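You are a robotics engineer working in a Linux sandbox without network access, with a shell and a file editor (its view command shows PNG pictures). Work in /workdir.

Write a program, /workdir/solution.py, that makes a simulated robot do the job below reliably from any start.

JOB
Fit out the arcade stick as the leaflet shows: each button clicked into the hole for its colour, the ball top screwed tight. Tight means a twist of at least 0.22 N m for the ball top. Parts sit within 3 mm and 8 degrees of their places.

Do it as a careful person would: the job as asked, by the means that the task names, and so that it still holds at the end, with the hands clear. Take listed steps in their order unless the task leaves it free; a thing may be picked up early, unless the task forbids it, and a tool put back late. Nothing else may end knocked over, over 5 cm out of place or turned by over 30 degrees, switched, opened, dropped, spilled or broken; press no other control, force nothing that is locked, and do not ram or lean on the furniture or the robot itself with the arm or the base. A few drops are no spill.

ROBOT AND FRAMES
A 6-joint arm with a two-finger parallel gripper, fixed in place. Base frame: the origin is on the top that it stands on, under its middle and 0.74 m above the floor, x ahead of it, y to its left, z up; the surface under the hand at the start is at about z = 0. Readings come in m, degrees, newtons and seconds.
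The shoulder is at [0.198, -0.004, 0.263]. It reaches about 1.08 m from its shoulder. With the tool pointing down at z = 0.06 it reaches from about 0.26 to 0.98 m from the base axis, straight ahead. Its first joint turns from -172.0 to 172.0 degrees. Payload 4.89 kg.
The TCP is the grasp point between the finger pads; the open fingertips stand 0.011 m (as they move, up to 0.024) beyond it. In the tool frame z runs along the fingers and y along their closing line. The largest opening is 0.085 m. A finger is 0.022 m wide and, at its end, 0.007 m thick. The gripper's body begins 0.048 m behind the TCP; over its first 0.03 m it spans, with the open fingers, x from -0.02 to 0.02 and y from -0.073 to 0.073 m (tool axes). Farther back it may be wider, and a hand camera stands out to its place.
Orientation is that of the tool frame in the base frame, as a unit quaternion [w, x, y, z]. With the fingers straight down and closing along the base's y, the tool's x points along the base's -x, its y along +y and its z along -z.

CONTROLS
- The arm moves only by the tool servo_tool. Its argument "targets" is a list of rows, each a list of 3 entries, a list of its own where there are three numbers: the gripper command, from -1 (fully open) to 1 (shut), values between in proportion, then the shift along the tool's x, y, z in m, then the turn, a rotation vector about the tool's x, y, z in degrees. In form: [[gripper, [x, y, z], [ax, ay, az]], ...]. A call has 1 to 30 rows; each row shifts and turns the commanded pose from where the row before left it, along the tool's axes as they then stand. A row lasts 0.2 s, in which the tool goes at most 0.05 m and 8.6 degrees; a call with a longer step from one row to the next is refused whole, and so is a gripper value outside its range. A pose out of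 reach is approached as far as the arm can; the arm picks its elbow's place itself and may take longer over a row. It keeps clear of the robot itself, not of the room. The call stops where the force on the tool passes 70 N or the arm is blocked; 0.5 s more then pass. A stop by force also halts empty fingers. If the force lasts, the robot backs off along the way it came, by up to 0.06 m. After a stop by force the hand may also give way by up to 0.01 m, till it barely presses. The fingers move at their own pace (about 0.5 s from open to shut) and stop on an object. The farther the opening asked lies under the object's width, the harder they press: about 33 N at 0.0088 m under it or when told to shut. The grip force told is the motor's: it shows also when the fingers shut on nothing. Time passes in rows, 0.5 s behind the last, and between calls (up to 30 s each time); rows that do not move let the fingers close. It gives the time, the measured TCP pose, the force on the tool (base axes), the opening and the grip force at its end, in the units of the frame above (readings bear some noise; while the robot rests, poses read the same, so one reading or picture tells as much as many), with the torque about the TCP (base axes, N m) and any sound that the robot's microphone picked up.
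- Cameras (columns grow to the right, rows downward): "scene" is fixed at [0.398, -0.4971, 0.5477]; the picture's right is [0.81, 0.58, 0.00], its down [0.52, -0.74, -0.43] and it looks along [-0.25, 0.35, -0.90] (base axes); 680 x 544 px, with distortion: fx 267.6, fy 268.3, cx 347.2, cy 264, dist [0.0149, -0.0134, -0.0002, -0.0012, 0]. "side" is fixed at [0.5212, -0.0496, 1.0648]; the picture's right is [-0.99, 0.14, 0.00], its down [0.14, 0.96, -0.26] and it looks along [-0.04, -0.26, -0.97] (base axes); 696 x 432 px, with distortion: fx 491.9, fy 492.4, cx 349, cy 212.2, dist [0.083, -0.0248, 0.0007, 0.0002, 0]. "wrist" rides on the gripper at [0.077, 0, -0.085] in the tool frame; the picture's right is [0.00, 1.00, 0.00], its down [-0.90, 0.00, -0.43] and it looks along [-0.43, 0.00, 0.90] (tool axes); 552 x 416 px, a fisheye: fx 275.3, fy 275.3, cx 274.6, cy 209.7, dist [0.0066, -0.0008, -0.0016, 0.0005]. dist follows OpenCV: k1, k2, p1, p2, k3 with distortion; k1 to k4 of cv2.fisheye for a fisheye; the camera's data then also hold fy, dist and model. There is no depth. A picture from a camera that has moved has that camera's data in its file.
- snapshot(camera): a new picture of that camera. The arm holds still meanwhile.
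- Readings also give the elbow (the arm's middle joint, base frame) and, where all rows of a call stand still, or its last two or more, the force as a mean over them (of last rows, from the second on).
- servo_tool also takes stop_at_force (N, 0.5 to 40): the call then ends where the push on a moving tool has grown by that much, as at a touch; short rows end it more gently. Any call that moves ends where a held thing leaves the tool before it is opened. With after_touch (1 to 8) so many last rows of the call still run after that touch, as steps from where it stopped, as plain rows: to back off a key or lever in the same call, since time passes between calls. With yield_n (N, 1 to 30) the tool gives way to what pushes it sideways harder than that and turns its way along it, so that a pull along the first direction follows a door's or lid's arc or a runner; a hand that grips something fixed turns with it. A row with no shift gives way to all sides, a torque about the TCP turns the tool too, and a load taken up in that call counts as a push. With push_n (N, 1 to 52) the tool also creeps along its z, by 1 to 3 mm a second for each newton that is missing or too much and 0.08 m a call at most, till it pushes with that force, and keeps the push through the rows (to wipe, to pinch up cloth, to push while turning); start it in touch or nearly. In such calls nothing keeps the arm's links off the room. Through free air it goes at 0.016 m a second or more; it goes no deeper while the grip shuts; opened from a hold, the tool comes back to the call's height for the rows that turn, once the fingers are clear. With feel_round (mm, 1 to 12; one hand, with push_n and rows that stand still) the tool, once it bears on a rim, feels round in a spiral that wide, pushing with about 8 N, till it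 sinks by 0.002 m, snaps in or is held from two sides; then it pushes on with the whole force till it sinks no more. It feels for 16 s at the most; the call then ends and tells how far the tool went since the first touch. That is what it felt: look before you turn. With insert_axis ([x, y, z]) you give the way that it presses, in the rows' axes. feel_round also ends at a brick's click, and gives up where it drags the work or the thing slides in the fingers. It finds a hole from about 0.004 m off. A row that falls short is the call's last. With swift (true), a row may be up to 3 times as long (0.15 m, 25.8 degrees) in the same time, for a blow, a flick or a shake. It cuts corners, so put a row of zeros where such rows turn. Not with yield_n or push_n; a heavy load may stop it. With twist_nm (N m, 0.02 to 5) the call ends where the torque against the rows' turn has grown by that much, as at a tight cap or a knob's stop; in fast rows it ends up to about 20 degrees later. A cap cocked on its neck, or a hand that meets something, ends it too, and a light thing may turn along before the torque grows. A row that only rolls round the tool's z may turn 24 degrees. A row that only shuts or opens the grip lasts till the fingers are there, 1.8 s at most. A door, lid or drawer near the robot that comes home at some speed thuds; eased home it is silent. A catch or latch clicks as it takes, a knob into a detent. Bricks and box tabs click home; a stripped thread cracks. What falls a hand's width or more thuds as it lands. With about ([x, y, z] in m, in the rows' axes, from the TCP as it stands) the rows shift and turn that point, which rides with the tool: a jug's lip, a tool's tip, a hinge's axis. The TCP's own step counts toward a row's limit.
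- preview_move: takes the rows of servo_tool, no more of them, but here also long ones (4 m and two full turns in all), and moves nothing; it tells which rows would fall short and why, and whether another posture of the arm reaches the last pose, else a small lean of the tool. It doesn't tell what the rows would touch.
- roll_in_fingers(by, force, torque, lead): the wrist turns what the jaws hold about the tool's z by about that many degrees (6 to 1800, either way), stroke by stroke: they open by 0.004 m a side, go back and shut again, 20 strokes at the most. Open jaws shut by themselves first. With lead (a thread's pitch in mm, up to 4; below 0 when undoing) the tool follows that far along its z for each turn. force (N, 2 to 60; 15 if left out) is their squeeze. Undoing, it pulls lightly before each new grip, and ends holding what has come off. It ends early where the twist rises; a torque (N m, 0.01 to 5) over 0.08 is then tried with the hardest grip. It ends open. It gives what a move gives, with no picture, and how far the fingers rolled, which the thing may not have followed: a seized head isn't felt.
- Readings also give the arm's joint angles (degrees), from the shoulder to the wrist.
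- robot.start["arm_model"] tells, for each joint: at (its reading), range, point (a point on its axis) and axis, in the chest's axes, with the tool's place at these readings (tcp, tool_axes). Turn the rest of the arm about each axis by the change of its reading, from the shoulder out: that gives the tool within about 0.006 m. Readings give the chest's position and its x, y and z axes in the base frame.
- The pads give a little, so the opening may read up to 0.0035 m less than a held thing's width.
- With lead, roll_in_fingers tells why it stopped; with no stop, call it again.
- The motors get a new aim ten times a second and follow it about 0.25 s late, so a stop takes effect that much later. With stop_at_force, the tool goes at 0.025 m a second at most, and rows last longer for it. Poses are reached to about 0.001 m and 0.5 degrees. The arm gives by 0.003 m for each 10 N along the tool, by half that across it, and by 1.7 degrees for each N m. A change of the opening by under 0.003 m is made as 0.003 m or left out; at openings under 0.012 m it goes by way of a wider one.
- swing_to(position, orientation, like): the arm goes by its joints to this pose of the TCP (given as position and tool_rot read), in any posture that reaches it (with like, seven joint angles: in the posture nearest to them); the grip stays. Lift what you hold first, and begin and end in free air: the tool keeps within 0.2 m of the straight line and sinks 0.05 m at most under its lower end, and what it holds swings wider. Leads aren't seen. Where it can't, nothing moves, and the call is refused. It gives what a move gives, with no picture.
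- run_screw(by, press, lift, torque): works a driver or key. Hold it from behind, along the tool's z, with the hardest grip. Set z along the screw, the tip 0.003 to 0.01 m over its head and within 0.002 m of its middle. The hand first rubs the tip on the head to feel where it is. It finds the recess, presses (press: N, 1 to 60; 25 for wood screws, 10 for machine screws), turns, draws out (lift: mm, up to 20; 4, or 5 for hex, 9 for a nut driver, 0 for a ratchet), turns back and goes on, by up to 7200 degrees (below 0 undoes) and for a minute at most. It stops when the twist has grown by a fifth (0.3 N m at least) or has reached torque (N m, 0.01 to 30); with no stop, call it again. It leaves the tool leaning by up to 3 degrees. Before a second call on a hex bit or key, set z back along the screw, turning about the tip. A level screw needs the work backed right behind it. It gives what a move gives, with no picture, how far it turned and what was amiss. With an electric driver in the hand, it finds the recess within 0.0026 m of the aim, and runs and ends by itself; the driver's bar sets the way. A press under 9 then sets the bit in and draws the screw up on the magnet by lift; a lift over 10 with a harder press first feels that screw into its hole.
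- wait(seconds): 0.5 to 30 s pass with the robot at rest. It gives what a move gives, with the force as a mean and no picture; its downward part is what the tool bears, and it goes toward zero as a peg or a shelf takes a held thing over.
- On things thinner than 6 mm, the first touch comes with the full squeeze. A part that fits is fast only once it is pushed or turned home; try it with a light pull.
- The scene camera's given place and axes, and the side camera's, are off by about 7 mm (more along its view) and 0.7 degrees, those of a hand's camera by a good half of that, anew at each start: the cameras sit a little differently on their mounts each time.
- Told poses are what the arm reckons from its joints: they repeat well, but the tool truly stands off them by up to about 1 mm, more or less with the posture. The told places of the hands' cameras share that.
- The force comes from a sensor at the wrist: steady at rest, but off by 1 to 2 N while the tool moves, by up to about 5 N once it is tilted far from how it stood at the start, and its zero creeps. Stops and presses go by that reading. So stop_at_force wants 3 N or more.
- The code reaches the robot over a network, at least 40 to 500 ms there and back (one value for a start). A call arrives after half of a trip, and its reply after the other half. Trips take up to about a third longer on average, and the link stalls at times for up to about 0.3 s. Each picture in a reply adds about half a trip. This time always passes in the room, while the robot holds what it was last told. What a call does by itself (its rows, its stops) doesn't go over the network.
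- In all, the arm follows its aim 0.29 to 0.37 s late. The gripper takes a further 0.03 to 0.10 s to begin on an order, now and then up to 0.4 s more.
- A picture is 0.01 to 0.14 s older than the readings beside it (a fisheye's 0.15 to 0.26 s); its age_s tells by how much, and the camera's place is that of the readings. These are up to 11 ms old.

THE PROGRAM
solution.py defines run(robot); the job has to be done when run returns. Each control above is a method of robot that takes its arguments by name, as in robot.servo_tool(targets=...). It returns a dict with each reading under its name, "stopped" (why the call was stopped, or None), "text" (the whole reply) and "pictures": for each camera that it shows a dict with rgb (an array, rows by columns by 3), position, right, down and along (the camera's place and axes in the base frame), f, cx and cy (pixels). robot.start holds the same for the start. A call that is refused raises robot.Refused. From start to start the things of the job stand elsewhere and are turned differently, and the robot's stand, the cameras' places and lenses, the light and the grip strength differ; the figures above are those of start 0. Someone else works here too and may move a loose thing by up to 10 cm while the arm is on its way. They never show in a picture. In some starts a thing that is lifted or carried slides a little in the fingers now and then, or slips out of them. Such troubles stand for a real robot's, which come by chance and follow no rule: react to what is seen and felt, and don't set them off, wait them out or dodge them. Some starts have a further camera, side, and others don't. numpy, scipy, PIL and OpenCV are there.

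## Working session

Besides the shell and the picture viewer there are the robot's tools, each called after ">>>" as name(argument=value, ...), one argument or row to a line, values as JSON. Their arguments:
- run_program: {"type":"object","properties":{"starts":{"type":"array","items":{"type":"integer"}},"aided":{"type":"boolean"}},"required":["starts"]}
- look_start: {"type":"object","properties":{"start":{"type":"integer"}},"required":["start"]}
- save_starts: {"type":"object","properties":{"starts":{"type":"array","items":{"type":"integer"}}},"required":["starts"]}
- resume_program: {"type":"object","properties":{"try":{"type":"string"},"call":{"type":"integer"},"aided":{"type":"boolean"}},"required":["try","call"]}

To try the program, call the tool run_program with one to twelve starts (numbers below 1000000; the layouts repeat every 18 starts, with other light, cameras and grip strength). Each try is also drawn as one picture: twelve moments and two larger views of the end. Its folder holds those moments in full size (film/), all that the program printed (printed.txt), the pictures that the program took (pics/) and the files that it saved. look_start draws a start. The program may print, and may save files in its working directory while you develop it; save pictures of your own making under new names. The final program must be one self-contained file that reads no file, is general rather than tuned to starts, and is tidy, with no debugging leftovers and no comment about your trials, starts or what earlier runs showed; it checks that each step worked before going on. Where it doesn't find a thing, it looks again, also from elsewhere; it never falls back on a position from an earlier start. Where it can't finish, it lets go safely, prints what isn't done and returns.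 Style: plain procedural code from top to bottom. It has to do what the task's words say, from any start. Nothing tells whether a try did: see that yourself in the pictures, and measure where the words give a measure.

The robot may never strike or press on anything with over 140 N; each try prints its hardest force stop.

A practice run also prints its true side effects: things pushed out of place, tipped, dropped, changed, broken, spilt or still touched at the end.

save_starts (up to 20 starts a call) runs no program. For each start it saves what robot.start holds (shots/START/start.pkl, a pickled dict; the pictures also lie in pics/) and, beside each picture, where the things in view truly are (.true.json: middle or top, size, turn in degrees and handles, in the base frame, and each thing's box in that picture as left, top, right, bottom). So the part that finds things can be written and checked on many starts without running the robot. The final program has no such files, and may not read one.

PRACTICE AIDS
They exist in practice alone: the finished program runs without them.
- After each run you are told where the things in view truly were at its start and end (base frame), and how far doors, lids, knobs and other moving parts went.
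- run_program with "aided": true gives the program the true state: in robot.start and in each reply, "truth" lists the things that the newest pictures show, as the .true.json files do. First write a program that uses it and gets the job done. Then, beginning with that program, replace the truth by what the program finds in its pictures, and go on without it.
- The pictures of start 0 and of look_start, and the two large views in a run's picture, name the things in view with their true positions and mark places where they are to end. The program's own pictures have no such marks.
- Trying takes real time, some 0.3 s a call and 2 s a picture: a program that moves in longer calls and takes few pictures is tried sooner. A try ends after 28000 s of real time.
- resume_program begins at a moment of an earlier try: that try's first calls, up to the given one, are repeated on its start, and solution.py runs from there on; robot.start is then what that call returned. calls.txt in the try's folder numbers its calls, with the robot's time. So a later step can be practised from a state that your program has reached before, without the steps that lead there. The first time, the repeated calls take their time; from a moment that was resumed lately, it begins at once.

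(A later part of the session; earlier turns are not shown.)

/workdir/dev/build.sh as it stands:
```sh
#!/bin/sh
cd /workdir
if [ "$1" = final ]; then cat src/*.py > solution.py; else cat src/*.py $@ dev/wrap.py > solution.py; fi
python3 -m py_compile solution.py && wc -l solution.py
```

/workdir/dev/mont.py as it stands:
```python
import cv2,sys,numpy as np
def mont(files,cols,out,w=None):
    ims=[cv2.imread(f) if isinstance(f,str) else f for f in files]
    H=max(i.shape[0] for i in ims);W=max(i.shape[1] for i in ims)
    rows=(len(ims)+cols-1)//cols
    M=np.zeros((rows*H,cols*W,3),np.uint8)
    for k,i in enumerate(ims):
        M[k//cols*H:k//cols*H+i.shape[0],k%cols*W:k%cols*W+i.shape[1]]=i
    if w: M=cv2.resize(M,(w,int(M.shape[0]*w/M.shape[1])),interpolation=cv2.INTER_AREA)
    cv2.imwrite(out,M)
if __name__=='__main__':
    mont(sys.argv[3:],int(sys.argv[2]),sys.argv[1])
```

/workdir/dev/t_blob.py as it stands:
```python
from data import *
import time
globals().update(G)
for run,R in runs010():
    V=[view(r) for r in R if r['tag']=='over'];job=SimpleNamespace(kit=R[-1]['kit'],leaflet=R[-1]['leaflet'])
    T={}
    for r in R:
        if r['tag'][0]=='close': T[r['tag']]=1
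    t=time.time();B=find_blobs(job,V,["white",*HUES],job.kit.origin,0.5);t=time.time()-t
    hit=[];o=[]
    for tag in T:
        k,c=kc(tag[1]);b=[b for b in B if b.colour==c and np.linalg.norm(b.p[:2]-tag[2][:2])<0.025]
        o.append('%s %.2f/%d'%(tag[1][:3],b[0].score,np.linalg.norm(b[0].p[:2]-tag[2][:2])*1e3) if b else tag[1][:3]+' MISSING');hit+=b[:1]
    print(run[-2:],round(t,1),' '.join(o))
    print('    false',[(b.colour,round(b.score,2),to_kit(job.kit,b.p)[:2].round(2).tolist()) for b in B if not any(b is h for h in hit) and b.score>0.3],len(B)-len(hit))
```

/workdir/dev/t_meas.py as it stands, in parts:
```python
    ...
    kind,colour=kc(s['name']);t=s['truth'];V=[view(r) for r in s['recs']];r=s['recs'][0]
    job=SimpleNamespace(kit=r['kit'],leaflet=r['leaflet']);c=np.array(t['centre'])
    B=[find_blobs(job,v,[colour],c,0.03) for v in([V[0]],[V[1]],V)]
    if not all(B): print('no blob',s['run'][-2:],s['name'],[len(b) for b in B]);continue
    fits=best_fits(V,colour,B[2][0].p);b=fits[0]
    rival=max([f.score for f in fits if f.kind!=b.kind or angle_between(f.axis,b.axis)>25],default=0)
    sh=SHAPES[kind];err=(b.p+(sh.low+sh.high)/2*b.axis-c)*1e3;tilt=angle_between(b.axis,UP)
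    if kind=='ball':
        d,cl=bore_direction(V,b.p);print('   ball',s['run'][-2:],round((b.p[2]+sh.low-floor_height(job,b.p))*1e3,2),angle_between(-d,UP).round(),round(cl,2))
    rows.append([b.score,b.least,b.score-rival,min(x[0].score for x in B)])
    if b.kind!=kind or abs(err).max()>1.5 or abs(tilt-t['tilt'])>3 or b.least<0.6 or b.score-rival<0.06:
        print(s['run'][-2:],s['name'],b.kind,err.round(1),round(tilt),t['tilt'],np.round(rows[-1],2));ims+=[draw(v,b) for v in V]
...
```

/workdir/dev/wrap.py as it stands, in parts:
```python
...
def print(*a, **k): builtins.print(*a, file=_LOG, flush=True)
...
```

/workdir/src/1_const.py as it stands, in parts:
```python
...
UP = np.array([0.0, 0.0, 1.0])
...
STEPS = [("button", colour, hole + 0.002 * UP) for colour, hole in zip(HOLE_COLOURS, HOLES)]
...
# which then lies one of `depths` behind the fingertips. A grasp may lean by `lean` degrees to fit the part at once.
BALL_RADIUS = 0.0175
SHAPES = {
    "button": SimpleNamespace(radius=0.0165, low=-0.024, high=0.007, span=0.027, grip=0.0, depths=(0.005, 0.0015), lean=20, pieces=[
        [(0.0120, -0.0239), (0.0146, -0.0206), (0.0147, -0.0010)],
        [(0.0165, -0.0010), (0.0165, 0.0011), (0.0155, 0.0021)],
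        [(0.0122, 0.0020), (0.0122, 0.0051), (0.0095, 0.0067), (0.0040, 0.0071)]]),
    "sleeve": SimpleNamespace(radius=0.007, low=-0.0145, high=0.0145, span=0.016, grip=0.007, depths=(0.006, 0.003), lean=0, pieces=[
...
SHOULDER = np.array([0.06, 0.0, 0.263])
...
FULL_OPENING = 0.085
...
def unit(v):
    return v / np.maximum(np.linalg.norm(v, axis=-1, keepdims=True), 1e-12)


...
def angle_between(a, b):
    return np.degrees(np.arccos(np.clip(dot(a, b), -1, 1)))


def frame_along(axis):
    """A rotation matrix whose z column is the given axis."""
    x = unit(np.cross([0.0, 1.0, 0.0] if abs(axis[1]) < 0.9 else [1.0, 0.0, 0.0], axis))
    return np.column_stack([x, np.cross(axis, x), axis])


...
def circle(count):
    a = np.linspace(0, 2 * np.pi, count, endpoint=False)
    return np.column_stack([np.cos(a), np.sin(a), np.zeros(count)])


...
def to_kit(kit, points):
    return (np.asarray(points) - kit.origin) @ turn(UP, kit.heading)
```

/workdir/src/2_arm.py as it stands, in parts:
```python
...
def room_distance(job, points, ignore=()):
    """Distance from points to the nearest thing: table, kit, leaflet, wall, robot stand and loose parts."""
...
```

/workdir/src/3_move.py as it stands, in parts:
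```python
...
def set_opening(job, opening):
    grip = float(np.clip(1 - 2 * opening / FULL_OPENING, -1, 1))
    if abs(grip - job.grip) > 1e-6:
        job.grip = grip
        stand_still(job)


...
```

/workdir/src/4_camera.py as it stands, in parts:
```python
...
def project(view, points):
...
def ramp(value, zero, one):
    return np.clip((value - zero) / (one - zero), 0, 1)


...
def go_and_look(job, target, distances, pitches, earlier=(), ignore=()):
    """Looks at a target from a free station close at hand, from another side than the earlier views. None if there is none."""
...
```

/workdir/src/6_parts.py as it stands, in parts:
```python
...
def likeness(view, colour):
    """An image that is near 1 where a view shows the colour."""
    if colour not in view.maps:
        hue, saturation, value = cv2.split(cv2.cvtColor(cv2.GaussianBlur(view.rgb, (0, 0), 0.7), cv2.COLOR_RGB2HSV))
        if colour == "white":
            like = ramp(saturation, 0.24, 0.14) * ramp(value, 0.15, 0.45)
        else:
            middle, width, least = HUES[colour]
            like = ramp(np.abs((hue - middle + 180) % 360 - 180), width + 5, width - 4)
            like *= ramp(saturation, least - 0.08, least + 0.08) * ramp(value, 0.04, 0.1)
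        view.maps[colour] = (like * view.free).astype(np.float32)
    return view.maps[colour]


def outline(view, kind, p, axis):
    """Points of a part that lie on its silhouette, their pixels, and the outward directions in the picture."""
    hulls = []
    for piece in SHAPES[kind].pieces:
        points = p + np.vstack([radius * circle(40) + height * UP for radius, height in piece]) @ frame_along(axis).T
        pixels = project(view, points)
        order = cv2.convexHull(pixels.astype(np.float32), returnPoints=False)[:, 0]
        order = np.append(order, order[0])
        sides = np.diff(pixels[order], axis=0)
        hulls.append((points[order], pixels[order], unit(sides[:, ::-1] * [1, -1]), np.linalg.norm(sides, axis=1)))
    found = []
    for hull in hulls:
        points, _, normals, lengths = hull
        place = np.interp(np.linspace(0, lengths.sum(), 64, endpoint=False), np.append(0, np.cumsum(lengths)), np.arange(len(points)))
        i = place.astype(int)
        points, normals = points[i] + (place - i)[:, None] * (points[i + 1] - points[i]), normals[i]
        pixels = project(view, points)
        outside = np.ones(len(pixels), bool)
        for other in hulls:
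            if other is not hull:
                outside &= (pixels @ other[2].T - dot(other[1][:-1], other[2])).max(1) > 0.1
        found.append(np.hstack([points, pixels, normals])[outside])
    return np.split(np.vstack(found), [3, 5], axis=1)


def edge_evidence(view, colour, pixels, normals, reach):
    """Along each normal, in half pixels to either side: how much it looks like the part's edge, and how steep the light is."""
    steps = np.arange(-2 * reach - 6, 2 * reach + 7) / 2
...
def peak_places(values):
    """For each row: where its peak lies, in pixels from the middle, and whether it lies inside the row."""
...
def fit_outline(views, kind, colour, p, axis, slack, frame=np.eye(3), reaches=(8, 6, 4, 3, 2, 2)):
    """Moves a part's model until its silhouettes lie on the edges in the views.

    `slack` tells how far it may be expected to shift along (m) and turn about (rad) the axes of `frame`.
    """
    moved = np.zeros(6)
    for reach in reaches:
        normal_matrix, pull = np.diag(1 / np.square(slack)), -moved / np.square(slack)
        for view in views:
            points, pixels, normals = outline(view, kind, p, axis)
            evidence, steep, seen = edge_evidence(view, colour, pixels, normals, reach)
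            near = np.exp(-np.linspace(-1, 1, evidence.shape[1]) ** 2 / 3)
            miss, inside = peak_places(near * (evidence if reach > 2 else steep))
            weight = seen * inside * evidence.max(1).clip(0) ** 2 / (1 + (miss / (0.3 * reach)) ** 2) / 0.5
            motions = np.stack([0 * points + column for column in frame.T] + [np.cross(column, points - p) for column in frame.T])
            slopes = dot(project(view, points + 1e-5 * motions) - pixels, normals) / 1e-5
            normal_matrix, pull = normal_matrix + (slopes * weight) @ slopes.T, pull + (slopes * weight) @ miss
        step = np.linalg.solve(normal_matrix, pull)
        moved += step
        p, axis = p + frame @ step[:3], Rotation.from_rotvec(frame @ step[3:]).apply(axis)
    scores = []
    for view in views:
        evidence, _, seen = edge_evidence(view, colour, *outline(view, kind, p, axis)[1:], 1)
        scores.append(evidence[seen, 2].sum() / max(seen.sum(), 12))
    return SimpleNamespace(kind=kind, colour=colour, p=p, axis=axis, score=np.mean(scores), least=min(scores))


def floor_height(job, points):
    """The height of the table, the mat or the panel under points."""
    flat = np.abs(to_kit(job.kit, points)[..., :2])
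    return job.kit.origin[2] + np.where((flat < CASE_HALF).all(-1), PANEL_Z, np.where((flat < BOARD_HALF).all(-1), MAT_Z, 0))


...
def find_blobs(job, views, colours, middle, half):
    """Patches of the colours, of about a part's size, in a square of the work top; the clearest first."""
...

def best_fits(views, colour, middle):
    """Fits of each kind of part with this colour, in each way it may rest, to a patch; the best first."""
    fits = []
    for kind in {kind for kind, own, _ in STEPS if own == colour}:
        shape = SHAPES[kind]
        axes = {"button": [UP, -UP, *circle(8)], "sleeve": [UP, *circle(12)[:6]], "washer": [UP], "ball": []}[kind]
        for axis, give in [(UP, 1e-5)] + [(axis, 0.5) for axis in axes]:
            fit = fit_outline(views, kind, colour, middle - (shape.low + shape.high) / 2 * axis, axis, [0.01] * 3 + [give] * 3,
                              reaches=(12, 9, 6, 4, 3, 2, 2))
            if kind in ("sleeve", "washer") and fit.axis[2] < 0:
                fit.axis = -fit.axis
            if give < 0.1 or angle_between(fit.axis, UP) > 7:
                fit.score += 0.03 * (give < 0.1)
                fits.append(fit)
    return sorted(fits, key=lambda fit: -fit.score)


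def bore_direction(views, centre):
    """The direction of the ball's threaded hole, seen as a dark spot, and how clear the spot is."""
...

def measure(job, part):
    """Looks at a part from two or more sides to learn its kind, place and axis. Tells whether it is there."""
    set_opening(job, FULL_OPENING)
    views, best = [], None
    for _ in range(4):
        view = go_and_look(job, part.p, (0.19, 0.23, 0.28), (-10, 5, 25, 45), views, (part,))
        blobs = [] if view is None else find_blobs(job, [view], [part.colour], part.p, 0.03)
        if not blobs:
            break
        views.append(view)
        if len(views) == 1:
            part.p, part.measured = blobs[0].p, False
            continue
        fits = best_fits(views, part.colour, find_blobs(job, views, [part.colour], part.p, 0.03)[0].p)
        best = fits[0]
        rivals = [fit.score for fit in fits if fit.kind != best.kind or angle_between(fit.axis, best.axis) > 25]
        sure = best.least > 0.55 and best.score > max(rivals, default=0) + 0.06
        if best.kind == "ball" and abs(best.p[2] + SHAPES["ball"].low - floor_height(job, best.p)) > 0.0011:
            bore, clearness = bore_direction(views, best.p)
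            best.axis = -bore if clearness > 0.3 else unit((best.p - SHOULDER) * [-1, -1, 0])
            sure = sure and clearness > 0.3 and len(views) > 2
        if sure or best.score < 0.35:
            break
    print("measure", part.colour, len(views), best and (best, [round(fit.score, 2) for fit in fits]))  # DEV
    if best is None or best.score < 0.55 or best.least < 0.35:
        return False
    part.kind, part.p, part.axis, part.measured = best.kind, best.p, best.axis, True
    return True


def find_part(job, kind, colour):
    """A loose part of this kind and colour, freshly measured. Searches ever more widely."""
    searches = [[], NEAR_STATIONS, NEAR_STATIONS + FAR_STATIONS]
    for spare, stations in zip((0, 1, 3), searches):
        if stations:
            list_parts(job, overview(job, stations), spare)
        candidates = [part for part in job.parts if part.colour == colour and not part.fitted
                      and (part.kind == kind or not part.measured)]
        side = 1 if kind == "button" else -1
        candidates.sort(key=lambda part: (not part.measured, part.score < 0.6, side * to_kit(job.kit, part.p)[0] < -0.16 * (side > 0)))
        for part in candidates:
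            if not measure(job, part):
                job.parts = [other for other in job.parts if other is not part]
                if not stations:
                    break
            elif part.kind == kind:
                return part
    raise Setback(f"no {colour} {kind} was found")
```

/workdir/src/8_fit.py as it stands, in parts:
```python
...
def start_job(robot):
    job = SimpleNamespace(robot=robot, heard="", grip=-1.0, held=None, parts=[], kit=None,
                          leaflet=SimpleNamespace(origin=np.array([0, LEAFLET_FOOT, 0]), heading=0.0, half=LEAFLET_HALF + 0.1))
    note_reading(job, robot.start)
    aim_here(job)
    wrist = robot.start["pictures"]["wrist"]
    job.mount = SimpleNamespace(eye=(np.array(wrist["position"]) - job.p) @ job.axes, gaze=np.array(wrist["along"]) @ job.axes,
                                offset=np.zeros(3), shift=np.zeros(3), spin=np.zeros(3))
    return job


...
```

View /workdir/dev/a.png

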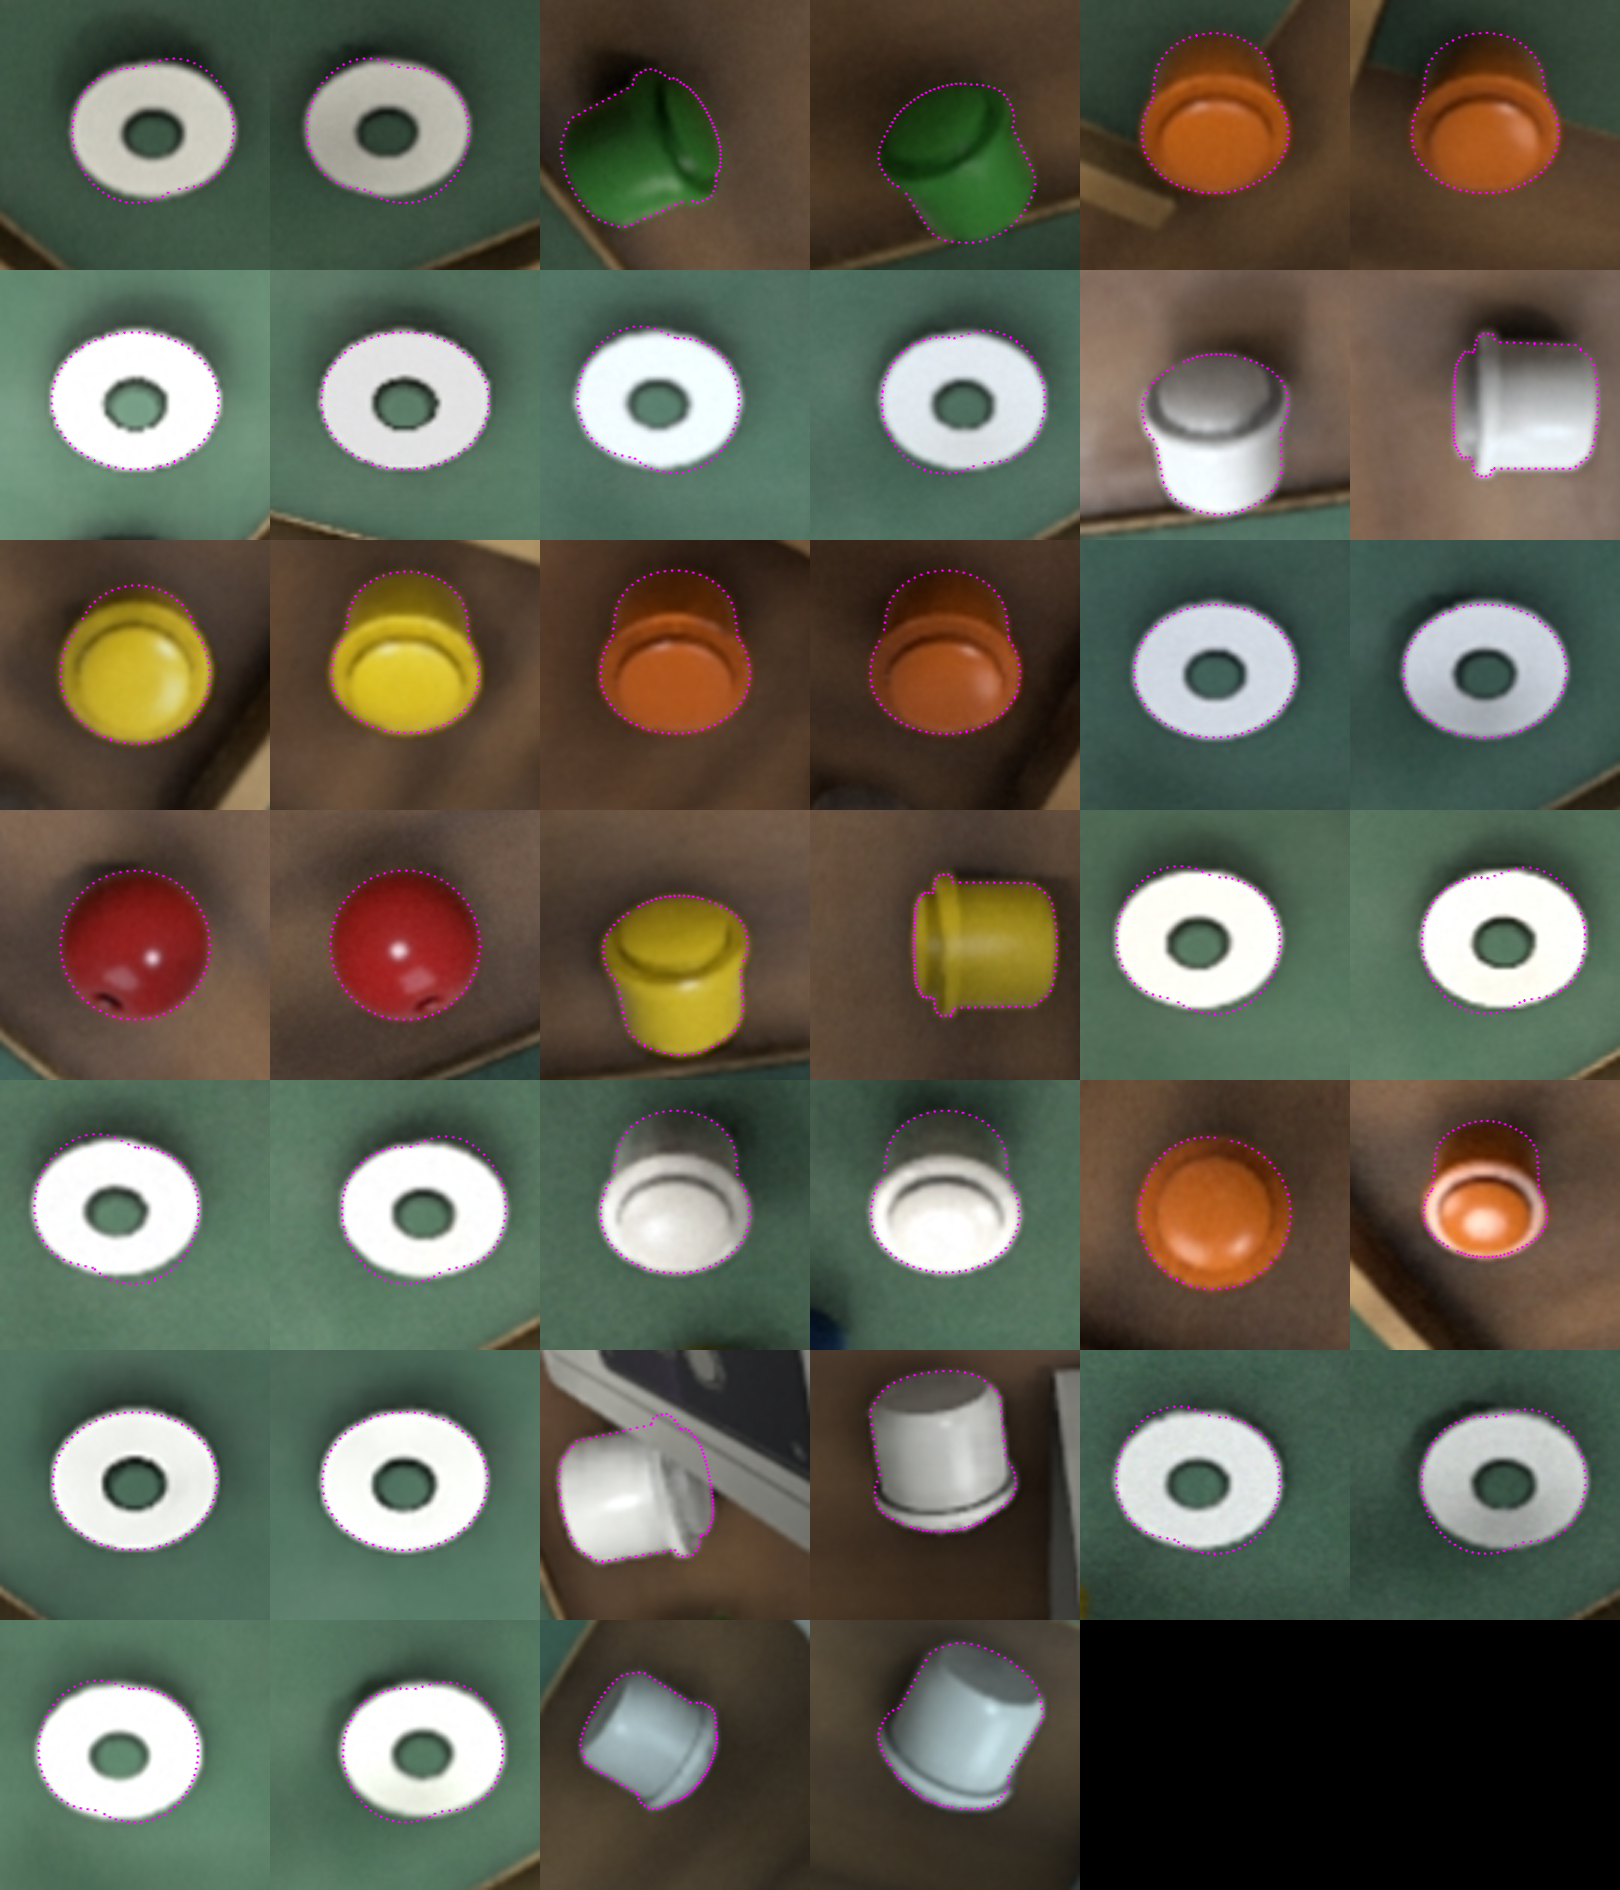

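```bash
cd /workdir && python3 - <<'E'
s=open('src/6_parts.py').read()
s=s.replace('''            like = ramp(np.abs((hue - middle + 180) % 360 - 180), width + 5, width - 4)
            like *= ramp(saturation, least - 0.08, least + 0.08) * ramp(value, 0.04, 0.1)
''','''            tint = ramp(np.abs((hue - middle + 180) % 360 - 180), width + 5, width - 4)
            like = tint * ramp(saturation, least - 0.08, least + 0.08) * ramp(value, 0.04, 0.1)
            brightest = cv2.dilate(cv2.blur(like * value, (3, 3)), np.ones((15, 15)))
            gloss = tint * ramp(saturation, 0.1, 0.2) * ramp(value / (brightest + 1e-3), 0.9, 1.05)
            like = np.maximum(like, gloss * ramp(cv2.blur(like, (11, 11)), 0.08, 0.16))
''')
s=s.replace('''        found.append(np.hstack([points, pixels, normals])[outside])
''','''        found.append(np.hstack([points, pixels, normals])[outside])
    if kind == "washer":
        points = p + WASHER_BORE * circle(24) @ frame_along(axis).T
        pixels = project(view, points)
        found.append(np.hstack([points, pixels, unit(project(view, p) - pixels)]))
''')
s=s.replace('''        evidence, _, seen = edge_evidence(view, colour, *outline(view, kind, p, axis)[1:], 1)
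        scores.append(evidence[seen, 2].sum() / max(seen.sum(), 12))
''','''        evidence, steep, seen = edge_evidence(view, colour, *outline(view, kind, p, axis)[1:], 2)
        agreement = evidence[:, 2:-2].max(1) / (1 + peak_places(steep)[0] ** 2)
        scores.append(agreement[seen].sum() / max(seen.sum(), 12))
''')
s=s.replace("def best_fits(views, colour, middle):","def best_fits(job, views, part, middle):").replace("best_fits(views, part.colour,","best_fits(job, views, part,")
s=s.replace('''in STEPS if own == colour}''','''in STEPS if own == part.colour}''').replace("fit_outline(views, kind, colour, middle -","fit_outline(views, kind, part.colour, middle -")
s=s.replace('''                fit.score += 0.03 * (give < 0.1)
''','''                gap = room_distance(job, np.vstack(surface(kind, fit.p, fit.axis)), job.parts).min() * (kind in ("button", "sleeve"))
                fit.score += 0.04 * (give < 0.1) - 0.1 * ramp(abs(gap), 0.0015, 0.004)
''')
s=s.replace('''def outline(view''','''def surface(kind, p, axis):
    """Points on each convex piece of a part."""
    return [p + np.vstack([radius * circle(40) + height * UP for radius, height in piece]) @ frame_along(axis).T
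            for piece in SHAPES[kind].pieces]


def outline(view''').replace('''    for piece in SHAPES[kind].pieces:
        points = p + np.vstack([radius * circle(40) + height * UP for radius, height in piece]) @ frame_along(axis).T
''','''    for points in surface(kind, p, axis):
''')
open('src/6_parts.py','w').write(s)
s=open('src/1_const.py').read()
s=s.replace("BALL_RADIUS = 0.0175","BALL_RADIUS, WASHER_BORE = 0.0175, 0.0073")
open('src/1_const.py','w').write(s)
E
cd dev; sed -i "s/best_fits(V,colour,/best_fits(job,V,SimpleNamespace(colour=colour),/; s/leaflet=r\['leaflet'\])/leaflet=r['leaflet'],parts=[])/; s/b.least<0.6 or/b.least<0.5 or/; s/if kind=='ball':/if kind=='ball' and t['tilt']>0:/" t_meas.py; python3 t_meas.py; python3 t_blob.py | sed 's/np.float64//g' | grep -v false;  python3 t_blob.py | sed 's/np.float64//g' | grep -o "('[^w][^]]*"
```

```text
19 green arcade button button [ 0.3 -0.2 -0.2] 87 84 [0.72 0.69 0.15 0.93]
21 blue arcade button button [-0.4  0.   0.3] 0 0 [0.71 0.5  0.25 0.95]
   ball 24 1.38 147.0 0.42
24 ball top ball [0.1 0.5 0.4] 0 144 [0.97 0.91 0.35 0.99]
34.94602036476135 [[0.6022 0.4995 0.1107 0.4457]
 [0.7089 0.605  0.1548 0.6137]
 [0.9111 0.8361 0.3295 0.9312]]
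19 0.9 dus 0.90/2 bal 0.97/0 sha 0.82/0 blu 0.99/0 yel 0.98/1 red 0.96/2 gre 0.88/0 ora 0.98/2 whi 0.99/1 whi 0.98/1 tea 0.91/3
20 0.9 bal 0.99/0 dus 0.87/3 sha 0.91/0 blu 0.92/0 ora 0.79/0 gre 0.90/0 yel 0.88/2 whi 0.98/1 tea 0.98/1 whi 1.00/2 red 0.99/2
21 0.9 dus 0.91/3 bal 0.96/1 sha 0.86/1 blu 0.96/0 red 0.84/1 whi 0.99/0 ora 0.87/2 tea 0.99/1 gre 0.98/1 yel 0.97/0 whi 1.00/2
22 0.9 bal 0.99/1 dus 0.85/2 sha 0.97/1 blu 0.97/0 yel 0.93/1 whi 0.92/2 gre 0.89/1 tea 0.96/1 red 0.99/2 ora 0.99/2 whi 1.00/2
24 0.9 dus 0.88/2 bal 0.95/1 sha 0.92/0 blu 1.00/0 tea 0.98/0 yel 0.95/1 red 0.78/0 gre 0.97/0 whi 0.91/3 whi 0.99/1 ora 0.98/2
25 0.9 dus 0.84/4 sha 0.92/1 bal 0.98/2 yel 0.94/1 red 0.84/1 blu 0.85/1 ora 0.89/0 gre 0.96/0 tea 0.97/1 whi 0.96/1 whi 0.99/2
26 0.8 dus 0.87/1 bal 0.97/1 sha 0.85/1 tea 0.94/0 blu 0.93/1 gre 0.92/1 yel 0.95/0 whi 0.97/0 red 0.96/2 whi 0.96/1 ora 0.99/1
29 0.9 dus 0.89/3 bal 0.96/2 sha 0.77/0 blu 0.89/1 red 0.97/0 whi 0.84/5 whi 1.00/1 yel 0.92/0 gre 0.90/1 ora 0.96/2 tea 0.93/2
30 0.8 dus 0.89/4 sha 0.95/0 bal 0.96/1 yel 0.96/0 blu 1.00/1 gre 0.98/2 red 0.93/5 ora 0.95/1 whi 0.99/0 whi 0.99/1 tea 0.95/1
31 0.8 dus 0.92/4 bal 0.97/0 sha 0.84/4 yel 0.94/0 blu 0.98/0 red 0.76/0 gre 0.97/0 ora 0.95/1 tea 0.89/0 whi 1.00/3 whi 1.00/1
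33 0.9 bal 0.93/1 dus 0.84/1 sha 0.82/1 blu 0.99/0 yel 0.84/2 whi 0.98/1 ora 0.89/1 whi 0.98/0 tea 0.99/2 gre 0.98/1 red 0.96/2
34 0.8 dus 0.88/2 bal 0.98/0 sha 0.88/2 blu 0.98/1 gre 0.97/0 yel 0.94/1 whi 0.98/1 red 0.93/1 tea 0.94/1 ora 0.94/1 whi 0.98/0
('brass', (0.38), [0.17, -0.14
('teal', (0.56), [-0.51, -0.07
('teal', (0.42), [-0.61, 0.09
('yellow', (0.33), [-0.18, 0.13
('teal', (0.3), [-0.51, 0.01
('blue', (0.74), [-0.31, -0.45
('teal', (0.33), [0.17, 0.06
('teal', (0.3), [-0.5, -0.07
```

```bash
cd /workdir && python3 - <<'E'
s=open('src/6_parts.py').read()
old=s[s.index("def measure("):s.index("def find_part")]
new='''def measure(job, part):
    """Looks at a part from two or more sides to learn its kind, place and axis. Tells whether it is there."""
    set_opening(job, FULL_OPENING)
    views, best = [], None
    for _ in range(4):
        pitches = (-30, -10, 5, 25, 45) if best is not None and best.kind == "ball" else (-10, 5, 25, 45)
        view = go_and_look(job, part.p, (0.19, 0.23, 0.28), pitches, views, (part,))
        blobs = [] if view is None else find_blobs(job, [view], [part.colour], part.p, 0.03)
        if not blobs:
            break
        views.append(view)
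        if len(views) == 1:
            part.p, part.measured = blobs[0].p, False
            continue
        fits = best_fits(job, views, part, blobs[0].p)
        best = fits[0]
        rivals = [fit.score for fit in fits if fit.kind != best.kind or angle_between(fit.axis, best.axis) > 25]
        sure = best.least > 0.5 and best.score > max(rivals, default=0) + 0.08
        if best.kind == "ball":
            bore, clearness = bore_direction(views, best.p)
            raised = best.p[2] + SHAPES["ball"].low - floor_height(job, best.p)
            print("ball", raised, bore, clearness)  # DEV
            if clearness > 0.25:
                best.axis = -bore
            elif raised > 0.0015 or job.ball_in_doubt:
                best.axis = unit((best.p - SHOULDER) * [-1, -1, 0])
            sure = sure and len(views) > 2 and (clearness > 0.25 or raised < 0.0009)
        if sure or best.score < 0.3:
            break
    print("measure", part.colour, len(views), best and (best, np.round([fit.score for fit in fits], 2)))  # DEV
    if best is None or best.score < 0.5 or best.least < 0.3:
        return False
    part.kind, part.p, part.axis, part.measured = best.kind, best.p, best.axis, True
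    return True


'''
s=s.replace(old,new)
s=s.replace('''        side = 1 if kind == "button" else -1
        candidates.sort(key=lambda part: (not part.measured, part.score < 0.6, side * to_kit(job.kit, part.p)[0] < -0.16 * (side > 0)))
''','''        candidates.sort(key=lambda part: (not part.measured, (to_kit(job.kit, part.p)[0] > 0) != (kind == "button")))
''')
open('src/6_parts.py','w').write(s)
s=open('src/8_fit.py').read()
s=s.replace("parts=[], kit=None,","parts=[], kit=None, ball_in_doubt=False,")
open('src/8_fit.py','w').write(s)
E
dev/build.sh
```

```text
1271 solution.py
```

>>> run_program(
  starts=[36,42,47],
  aided=true,
)

```text
start 36: the program ran to its end; ended at 811 s after 521 calls; force stops 0; side effects: none; picture: runs/011_start36/film.png
truly, at the start (base frame, m): shaft sleeve middle [0.784, -0.35, 0.023], turned -80.0 degrees; dust washer middle [0.86, -0.305, 0.02], turned -180.0 degrees; red arcade button middle [0.367, -0.263, 0.023], turned 165.0 degrees; orange arcade button middle [0.188, -0.276, 0.015], turned 91.0 degrees; yellow arcade button middle [0.189, -0.344, 0.015], turned -66.0 degrees; white arcade button middle [0.258, -0.422, 0.023], turned -165.0 degrees; blue arcade button middle [0.362, -0.324, 0.023], turned -87.0 degrees; teal arcade button middle [0.258, -0.174, 0.023], turned -69.0 degrees; green arcade button middle [0.309, -0.397, 0.023], turned 82.0 degrees; white arcade button middle [0.347, -0.169, 0.023], turned 85.0 degrees; ball top middle [0.78, -0.179, 0.024], turned -178.0 degrees; leaflet middle [0.58, -0.565, 0.133], turned 180.0 degrees
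truly, at the end (base frame, m): shaft sleeve middle [0.665, -0.303, 0.075], turned -82.0 degrees; dust washer middle [0.845, -0.317, 0.026], turned 89.0 degrees; red arcade button middle [0.576, -0.321, 0.054], turned -114.0 degrees; orange arcade button middle [0.54, -0.335, 0.054], turned 126.0 degrees; yellow arcade button middle [0.503, -0.335, 0.054], turned -95.0 degrees; white arcade button middle [0.467, -0.328, 0.054], turned -141.0 degrees; blue arcade button middle [0.583, -0.281, 0.054], turned -49.0 degrees; teal arcade button middle [0.547, -0.295, 0.054], turned 80.0 degrees; green arcade button middle [0.51, -0.295, 0.054], turned 153.0 degrees; white arcade button middle [0.474, -0.288, 0.054], turned 85.0 degrees; ball top middle [0.78, -0.179, 0.024], turned -178.0 degrees; leaflet middle [0.58, -0.565, 0.133], turned 180.0 degrees; arcade stick case middle [0.58, -0.305, 0.054], turned -180.0 degrees; green project board middle [0.58, -0.305, 0.012], turned -180.0 degrees; teal t-shirt middle [1.173, -0.308, 0.044], its own corners (two of the hem, then the upper outer ends) [[1.267, -0.3, 0.004], [1.163, -0.327, 0.002], [1.254, -0.179, 0.012], [1.242, -0.367, 0.001]], the middle of its top edge [1.063, -0.276, 0.004], 12% lying open

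start 42: the program ran to its end; ended at 788 s after 476 calls; force stops 0; side effects: none; picture: runs/011_start42/film.png
truly, at the start (base frame, m): shaft sleeve middle [0.843, -0.374, 0.023], turned -31.0 degrees; dust washer middle [0.91, -0.255, 0.02], turned 180.0 degrees; red arcade button middle [0.405, -0.157, 0.023], turned 180.0 degrees; orange arcade button middle [0.253, -0.315, 0.015], turned 6.0 degrees; yellow arcade button middle [0.417, -0.071, 0.016], turned 24.0 degrees; white arcade button middle [0.343, -0.077, 0.016], turned 11.0 degrees; blue arcade button middle [0.425, -0.355, 0.023], turned 180.0 degrees; teal arcade button middle [0.418, -0.23, 0.023], turned 56.0 degrees; green arcade button middle [0.405, -0.289, 0.023], turned 180.0 degrees; white arcade button middle [0.309, -0.238, 0.023], turned -14.0 degrees; ball top middle [0.868, -0.059, 0.017], turned -21.0 degrees; arcade stick case middle [0.63, -0.255, 0.054], turned 180.0 degrees; green project board middle [0.63, -0.255, 0.012], turned 180.0 degrees
truly, at the end (base frame, m): shaft sleeve middle [0.843, -0.374, 0.023], turned -31.0 degrees; dust washer middle [0.91, -0.255, 0.02], turned -180.0 degrees; red arcade button middle [0.626, -0.271, 0.054], turned 135.0 degrees; orange arcade button middle [0.59, -0.285, 0.054], turned 12.0 degrees; yellow arcade button middle [0.553, -0.285, 0.054], turned 124.0 degrees; white arcade button middle [0.601, -0.18, 0.075], turned 113.0 degrees; blue arcade button middle [0.425, -0.355, 0.023], turned 180.0 degrees; teal arcade button middle [0.418, -0.23, 0.023], turned 56.0 degrees; green arcade button middle [0.405, -0.289, 0.023], turned 180.0 degrees; white arcade button middle [0.517, -0.278, 0.054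], turned 3.0 degrees; ball top middle [0.868, -0.059, 0.017], turned -21.0 degrees

start 47: the program ran to its end; ended at 472 s after 247 calls; force stops 0; side effects: none; picture: runs/011_start47/film.png
truly, at the start (base frame, m): shaft sleeve middle [0.551, 0.066, 0.023], turned -67.0 degrees; dust washer middle [0.385, 0.046, 0.02], turned -45.0 degrees; red arcade button middle [0.623, -0.447, 0.016], turned -41.0 degrees; orange arcade button middle [0.717, -0.472, 0.023], turned -40.0 degrees; yellow arcade button middle [0.728, -0.362, 0.023], turned 126.0 degrees; white arcade button middle [0.876, -0.195, 0.016], turned 165.0 degrees; blue arcade button middle [0.782, -0.216, 0.023], turned -40.0 degrees; teal arcade button middle [0.822, -0.447, 0.015], turned 132.0 degrees; green arcade button middle [0.922, -0.24, 0.016], turned -50.0 degrees; white arcade button middle [0.776, -0.301, 0.023], turned 140.0 degrees; ball top middle [0.457, 0.085, 0.024], turned 85.0 degrees; arcade stick case middle [0.583, -0.152, 0.054], turned -45.0 degrees; green project board middle [0.583, -0.152, 0.012], turned -45.0 degrees; leaflet middle [0.767, 0.032, 0.133], turned -45.0 degrees
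truly, at the end (base frame, m): shaft sleeve middle [0.551, 0.066, 0.023], turned -67.0 degrees; dust washer middle [0.385, 0.046, 0.02], turned -45.0 degrees; red arcade button middle [0.598, -0.144, 0.054], turned 71.0 degrees; orange arcade button middle [0.633, -0.16, 0.054], turned -30.0 degrees; yellow arcade button middle [0.659, -0.185, 0.054], turned 172.0 degrees; white arcade button middle [0.876, -0.195, 0.016], turned 165.0 degrees; blue arcade button middle [0.782, -0.216, 0.023], turned -40.0 degrees; teal arcade button middle [0.822, -0.447, 0.015], turned 132.0 degrees; green arcade button middle [0.922, -0.24, 0.016], turned -50.0 degrees; white arcade button middle [0.68, -0.216, 0.054], turned 146.0 degrees; ball top middle [0.457, 0.085, 0.024], turned 85.0 degrees; leaflet middle [0.767, 0.038, 0.133], turned -44.0 degrees; arcade stick case middle [0.583, -0.152, 0.054], turned -45.0 degrees; green project board middle [0.583, -0.152, 0.012], turned -45.0 degrees
```

```bash
cd /workdir; cat > dev/lg.sh <<'E'
#!/bin/sh
sed 's/namespace//g; s/np.float64//g; s/np.float32//g; s/np.int64//g; s/array//g; s/  */ /g' $1/log.txt | grep -v '^ \[' | cut -c1-${2:-190}
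E
chmod +x dev/lg.sh; dev/lg.sh runs/011_start36 | sed -n '15,200p'
```

```text
in hand button [ 0.3502 -0.0229 -0.9754] [-0.0264 -0.0002 0.0002] 0.7
line up [ 0.0282 -0.363 0.2389] 0.16211828326828379
line up [ 0.0282 -0.363 0.2389] 0.16211828326828379
line up [-0.6718 0.537 0.2389] 0.16211828326828379
lowered [-0.292 -0.0801 -0.133 ] None [-0.6, -0.3, 0.7]
seat button white [ 0.7564 0.6332 -0.0001] 0.25722814306324393
touch [-0.7205 -0.038 0.5372]
press 20 [-0.4205 -0.238 -0.7628] snap

== button yellow 118.8
measure yellow 2 ((kind='button', colour='yellow', p=([ 0.1898, -0.343 , 0.0239]), axis=([-0., -0., 1.]), score=(0.9617811514151098), least=(0.8783785984643365)), ([0.96, 0.56, 0.54, 0.53, 0
plan button yellow (cost=(2.4976535325621376), hold=(0, 0.005, 0), p=([ 0.1898, -0.343 , 0.0422]), axes=([[ 0.866, 0.5 , 0. ],
before grasp [-0.0004 -0. 0. ] 0.9243068266150429
in hand button [ 0.1991 0.0251 -0.8055] [-0.022 -0.0011 0.0005] 0.91
in hand button [-0.4731 -0.2261 -0.0763] [-0.0351 -0.0007 0.001 ] 0.93
line up [-0.1549 0.5062 0.2136] 0.16205650475262254
line up [ 0.1439 -0.3818 0.3151] 0.36236839452588676
line up [-0.0548 0.2532 0.1136] 0.25623293553192766
lowered [-0.0316 -0.0655 -0.1786] None [-0.3, -0.6, 0.4]
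seat button yellow [-1.3786 -0.1465 0.0114] 0.8378809298360996
touch [0.3885 0.3088 0.4372]
press 20 [ 0.5885 0.2088 -0.6628] snap

== button orange 171.7
measure orange 2 ((kind='button', colour='orange', p=([ 0.1882, -0.2751, 0.0236]), axis=([-0., 0., 1.]), score=(0.925478615308049), least=(0.8746431132946683)), ([0.93, 0.65, 0.51, 0.5 , 0.4
plan button orange (cost=(1.8403530269256603), hold=(0, 0.005, 0), p=([ 0.1882, -0.2751, 0.0419]), axes=([[ 0.9397, -0.342 , 0. ],
before grasp [-0.0001 -0.0003 0. ] 0.824351625896154
in hand button [-0.1914 -0.3922 -0.7413] [-0.0137 0.0019 0.0002] 0.86
in hand button [-1.0268 -0.0873 0.8541] [-0.0274 0.0003 0.0006] 0.83
line up [-0.1564 0.1289 0.4158] 0.1619997340953976
lowered [-0.1952 0.222 -0.298 ] None [-0.7, -0.6, 1.5]
seat button orange [-1.2732 -0.4918 0.0054] 0.8346864774089972
touch [ 0.4885 -0.3445 0.4372]
press 20 [ 0.6885 -0.3445 -0.8628] snap

== button red 221.1
measure red 2 ((kind='button', colour='red', p=([ 0.367 , -0.2621, 0.0319]), axis=([ 0., -0., 1.]), score=(0.9679827455895883), least=(0.8986716966523232)), ([0.97, 0.66, 0.62, 0.54, 0.47, 0
plan button red (cost=(2.3575050798373463), hold=(0, 0.005, 0), p=([ 0.367 , -0.2621, 0.0502]), axes=([[-0.1736, 0.9848, -0. ],
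before grasp [-0. -0.0001 -0. ] 0.9090316072250137
in hand button [ 0.0681 -0.094 -0.659 ] [-0.0201 0.0003 0.0001] 0.8
in hand button [ 0.0963 0.0543 -0.9839] [-0.0045 0.0011 -0. ] 0.98
line up [-0.418 -0.9602 -0.5439] 0.22918269787857903
line up [ 0.5781 0.2407 -0.0418] 0.3437708956214266
line up [-0.318 0.2398 -0.0439] 0.22918269787857903
lowered [-0.3266 0.228 0.1089] None [-0.3, -0.3, 0.8]
seat button red [0.5368 0.0483 0.0017] 0.6133343639408488
touch [ 0.5706 -0.2977 0.5372]
press 20 [ 0.4706 -0.3977 -0.7628] snap

== button white 273.8
measure white 2 ((kind='button', colour='white', p=([ 0.347 , -0.1681, 0.0321]), axis=([-0., -0., 1.]), score=(0.8580628381793605), least=(0.8097973689888315)), ([0.86, 0.51, 0.48, 0.48, 0.4
plan button white (cost=(0.270243433130706), hold=(0, 0.005, 0), p=([ 0.347 , -0.1681, 0.0504]), axes=([[ 0., 1., 0.],
before grasp [ 0.0001 0.0002 -0. ] 0.903558706656243
in hand button [-0.1168 0.2564 -0.5008] [-0.0087 -0.0004 -0. ] 0.91
in hand button [ 0.1889 0.2859 -0.8052] [ 0.0073 -0.0014 0.0001] 0.84
line up [-0.0026 -0.3606 0.2291] 0.2560900788746068
line up [ 0.1452 -0.2602 0.2305] 0.25609161370105993
lowered [ 0.0503 -0.2901 -0.7254] None [-0.1, -0.4, 1.7]
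seat button white [-0.1811 -1.2962 0.0004] 0.5693126083149629
touch [ 0.1282 -0.129 0.4372]
press 20 [ 0.0282 -0.029 -0.5628] snap

== button green 319.1
measure green 2 ((kind='button', colour='green', p=([ 0.3091, -0.3961, 0.0321]), axis=([-0., 0., 1.]), score=(0.7678919449454942), least=(0.7181941140536602)), ([0.77, 0.51, 0.48, 0.43, 0.43
plan button green (cost=(26.939730809092353), hold=((-10), 0.005, 0), p=([ 0.3116, -0.3981, 0.0501]), axes=([[ 0.7544, -0.6428, -0.133 ],
before grasp [ 0.0003 -0. 0. ] 0.6732095768784297
in hand button [ 0.7012 -0.5103 -1.0672] [ 0.0302 0.0008 -0.0049] 0.64
in hand button [ 0.0268 -0.1966 -0.4223] [-0.0303 0.0008 0.0059] 0.85
line up [-0.2383 -0.1767 0.0253] 0.15736839522091622
lowered [-0.3137 -0.3637 0.1915] None [-0.1, -0.4, 1.2]
seat button green [-1.0682 -0.6399 0.016 ] 0.754390480091289
touch [-0.1628 -0.4822 0.3372]
press 20 [-0.0628 -0.4822 -0.8628] snap

== button teal 368.9
measure teal 2 ((kind='button', colour='teal', p=([ 0.258 , -0.1733, 0.0315]), axis=([-0., 0., 1.]), score=(1.0008302611169024), least=(0.9442258747186663)), ([1. , 0.66, 0.57, 0.57, 0.57, 0
plan button teal (cost=(46.094071342338324), hold=((-10), 0.005, 0), p=([ 0.2612, -0.1733, 0.0496]), axes=([[ 0.9848, -0. , -0.1736],
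before grasp [0.0002 0.0001 0. ] 0.9547447649297515
in hand button [ 0.7928 -0.2413 -1.781 ] [ 0.0364 0.0003 -0.0058] 0.87
in hand button [ 0.177 0.1163 -1.8605] [ 0.0122 0.0006 -0.0021] 0.91
line up [-0.2229 0.2593 0.2916] 0.17366129313312376
line up [-0.5675 0.542 0.033 ] 0.19656766989405683
line up [ 0.113 -0.2555 -0.4334] 0.16058319509566762
lowered [-0.2328 -0.2396 4.7112] stopped in row 6: the force on the tool changed by as much as was asked; the commanded pose now lies on the row's line, as far along as the tool got [0.4, -0
lowered [-0.8693 -0.6261 -0.3668] None [-0.5, 0.4, 1.2]
seat button teal [ 1.3997 -0.648 -0.0059] 0.5979011524792224
touch [ 0.1372 -0.2355 0.3372]
press 20 [ 0.1372 -0.6355 -0.6628] snap

== button blue 430.1
measure blue 2 ((kind='button', colour='blue', p=([ 0.3624, -0.323 , 0.0319]), axis=([-0., 0., 1.]), score=(0.9110862529046441), least=(0.841308706705775)), ([0.91, 0.66, 0.54, 0.5 , 0.5 , 0
plan button blue (cost=(5.652135278418258), hold=(0, 0.005, 0), p=([ 0.3624, -0.323 , 0.0502]), axes=([[ 0.9848, 0.1736, 0. ],
before grasp [-0.0004 -0.0006 0. ] 0.8886922671805638
in hand button [-0.8325 -0.3401 0.3078] [-0.0307 -0.002 0.0004] 0.78
in hand button [-0.2449 0.1212 -0.1109] [-0.023 0.0025 0.0002] 0.83
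line up [ 0.3357 -0.2021 -0.289 ] 0.3241616371503896
line up [ 0.5599 -0.1446 -0.6146] 0.2562725322090575
line up [-0.7401 0.0554 0.3854] 0.2562725322090575
lowered [-0.1205 0.2532 5.1634] stopped in row 5: the force on the tool changed by as much as was asked; the commanded pose now lies on the row's line, as far along as the tool got [0.4, -1.
lowered [ 0.5151 0.1058 -0.2379] None [-0.2, -0.6, 0.9]
seat button blue [-1.0553 -0.5822 -0.0098] 0.7631051023675903
touch [0.2193 0.3113 0.1372]
press 20 [ 0.5193 0.2113 -0.7628] snap

== sleeve brass 491.8
measure brass 2 ((kind='sleeve', colour='brass', p=([ 0.7841, -0.3492, 0.0224]), axis=([-0., 0., 1.]), score=(1.0099465504212892), least=(0.9305515823233106)), ([1.01, 0.44, 0.43, 0.38, 0.3 
plan sleeve brass (cost=(0.30151839463584396), hold=(0, 0.006, 0), p=([ 0.7841, -0.3492, 0.0477]), axes=([[ 0.9397, -0.342 , 0. ],
before grasp [-0.0002 0.0001 0. ] 1.060267083971709
in hand sleeve [ 0. 0. -0.] [ 0. -0. 0.] 0.17
in hand sleeve [-0.6098 0.0085 -0.3127] [ 0.0097 -0. 0.0001] 0.38
line up [0.021 0.1003 0.0631] 0.16211828326828379
lowered [0.261 0.2053 0.2489] None [-1.9, -2.6, 2.6]
seat sleeve brass [ 0.0484 0.2537 -0.0035] 0.9851542590242679

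== washer white 531.2
measure white 2 ((kind='washer', colour='white', p=([ 0.86 , -0.3044, 0.0206]), axis=([0., 0., 1.]), score=(0.9407848108795911), least=(0.8505235992724738)), ([0.94, 0.43, 0.43, 0.39, 0.38, 
plan washer white (cost=(51.33294813898343), hold=(0, 0.0003, 0), p=([ 0.86 , -0.3044, 0.042 ]), axes=([[-0.9397, 0.342 , -0. ],
before grasp [-0. -0.0001 0. ] 0.972028730664601
SETBACK white washer: the grip is not on the part None

== washer white 552.6
measure white 2 ((kind='washer', colour='white', p=([ 0.8602, -0.3039, 0.0204]), axis=([-0., 0., 1.]), score=(0.9288503360087055), least=(0.8610540160889713)), ([0.93, 0.49, 0.46, 0.41, 0.38
plan washer white (cost=(52.60213232690506), hold=(0, 0.0003, 0), p=([ 0.8602, -0.3039, 0.0418]), axes=([[-0.1736, 0.9848, 0. ],
before grasp [-0.0002 -0.0002 0.0001] 0.8241037409754551
SETBACK white washer: the grip is not on the part None

== washer white 575.7
measure white 2 ((kind='washer', colour='white', p=([ 0.8561, -0.3049, 0.0226]), axis=([-0.2747, -0.005 , 0.9615]), score=(0.8555542711631903), least=(0.8134578904492339)), ([0.86, 0.47, 0.4
plan washer white (cost=(48.687173271648504), hold=(0, 0.0003, 0), p=([ 0.8502, -0.305 , 0.0432]), axes=([[ 0.9614, 0.018 , 0.2747],
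before grasp [-0.0003 0.0002 -0. ] 0.9286303267263388
SETBACK white washer: the grip is not on the part None

== washer white 601.6
measure white 2 ((kind='washer', colour='white', p=([ 0.8584, -0.3138, 0.0203]), axis=([-0.0114, -0.5633, 0.8262]), score=(0.756048936590644), least=(0.7334114983118176)), ([0.76, 0.28, 0.24
plan washer white (cost=(72.39029096711864), hold=((-10), 0.0003, 0), p=([ 0.8583, -0.3224, 0.0398]), axes=([[ 0.0184, 0.9998, 0.0083],
before grasp [ 0. -0.0003 -0. ] 0.9308429122096978
SETBACK white washer: the grip is not on the part None

== washer white 630.6
measure white 3 ((kind='washer', colour='white', p=([ 0.8457, -0.3161, 0.0285]), axis=([ 0.2561, -0.0768, 0.9636]), score=(0.2767226675653562), least=(0.09796957067255559)), ([0.28, 0.23, 0.
measure white 0 None
measure white 0 None
measure white 4 ((kind='button', colour='white', p=([ 1.1313, -0.3754, 0.0303]), axis=([ 0.2818, -0.5211, 0.8057]), score=(0.2937648327896234), least=(0.3313848086548797)), ([0.29, 0.29, 0.2
measure white 0 None
measure white 0 None
measure white 1 None
SETBACK white washer: no white washer was found None

== washer white 731.2
measure white 0 None
measure white 0 None
measure white 0 None
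measure white 4 ((kind='button', colour='white', p=([ 1.1262, -0.3751, 0.0472]), axis=([ 0.6719, -0.7318, 0.1142]), score=(0.3055302393283087), least=(0.3263162468363009)), ([0.31, 0.3 , 0.2
measure white 0 None
measure white 0 None
SETBACK white washer: no white washer was found None
real time 664 cpu 39
```

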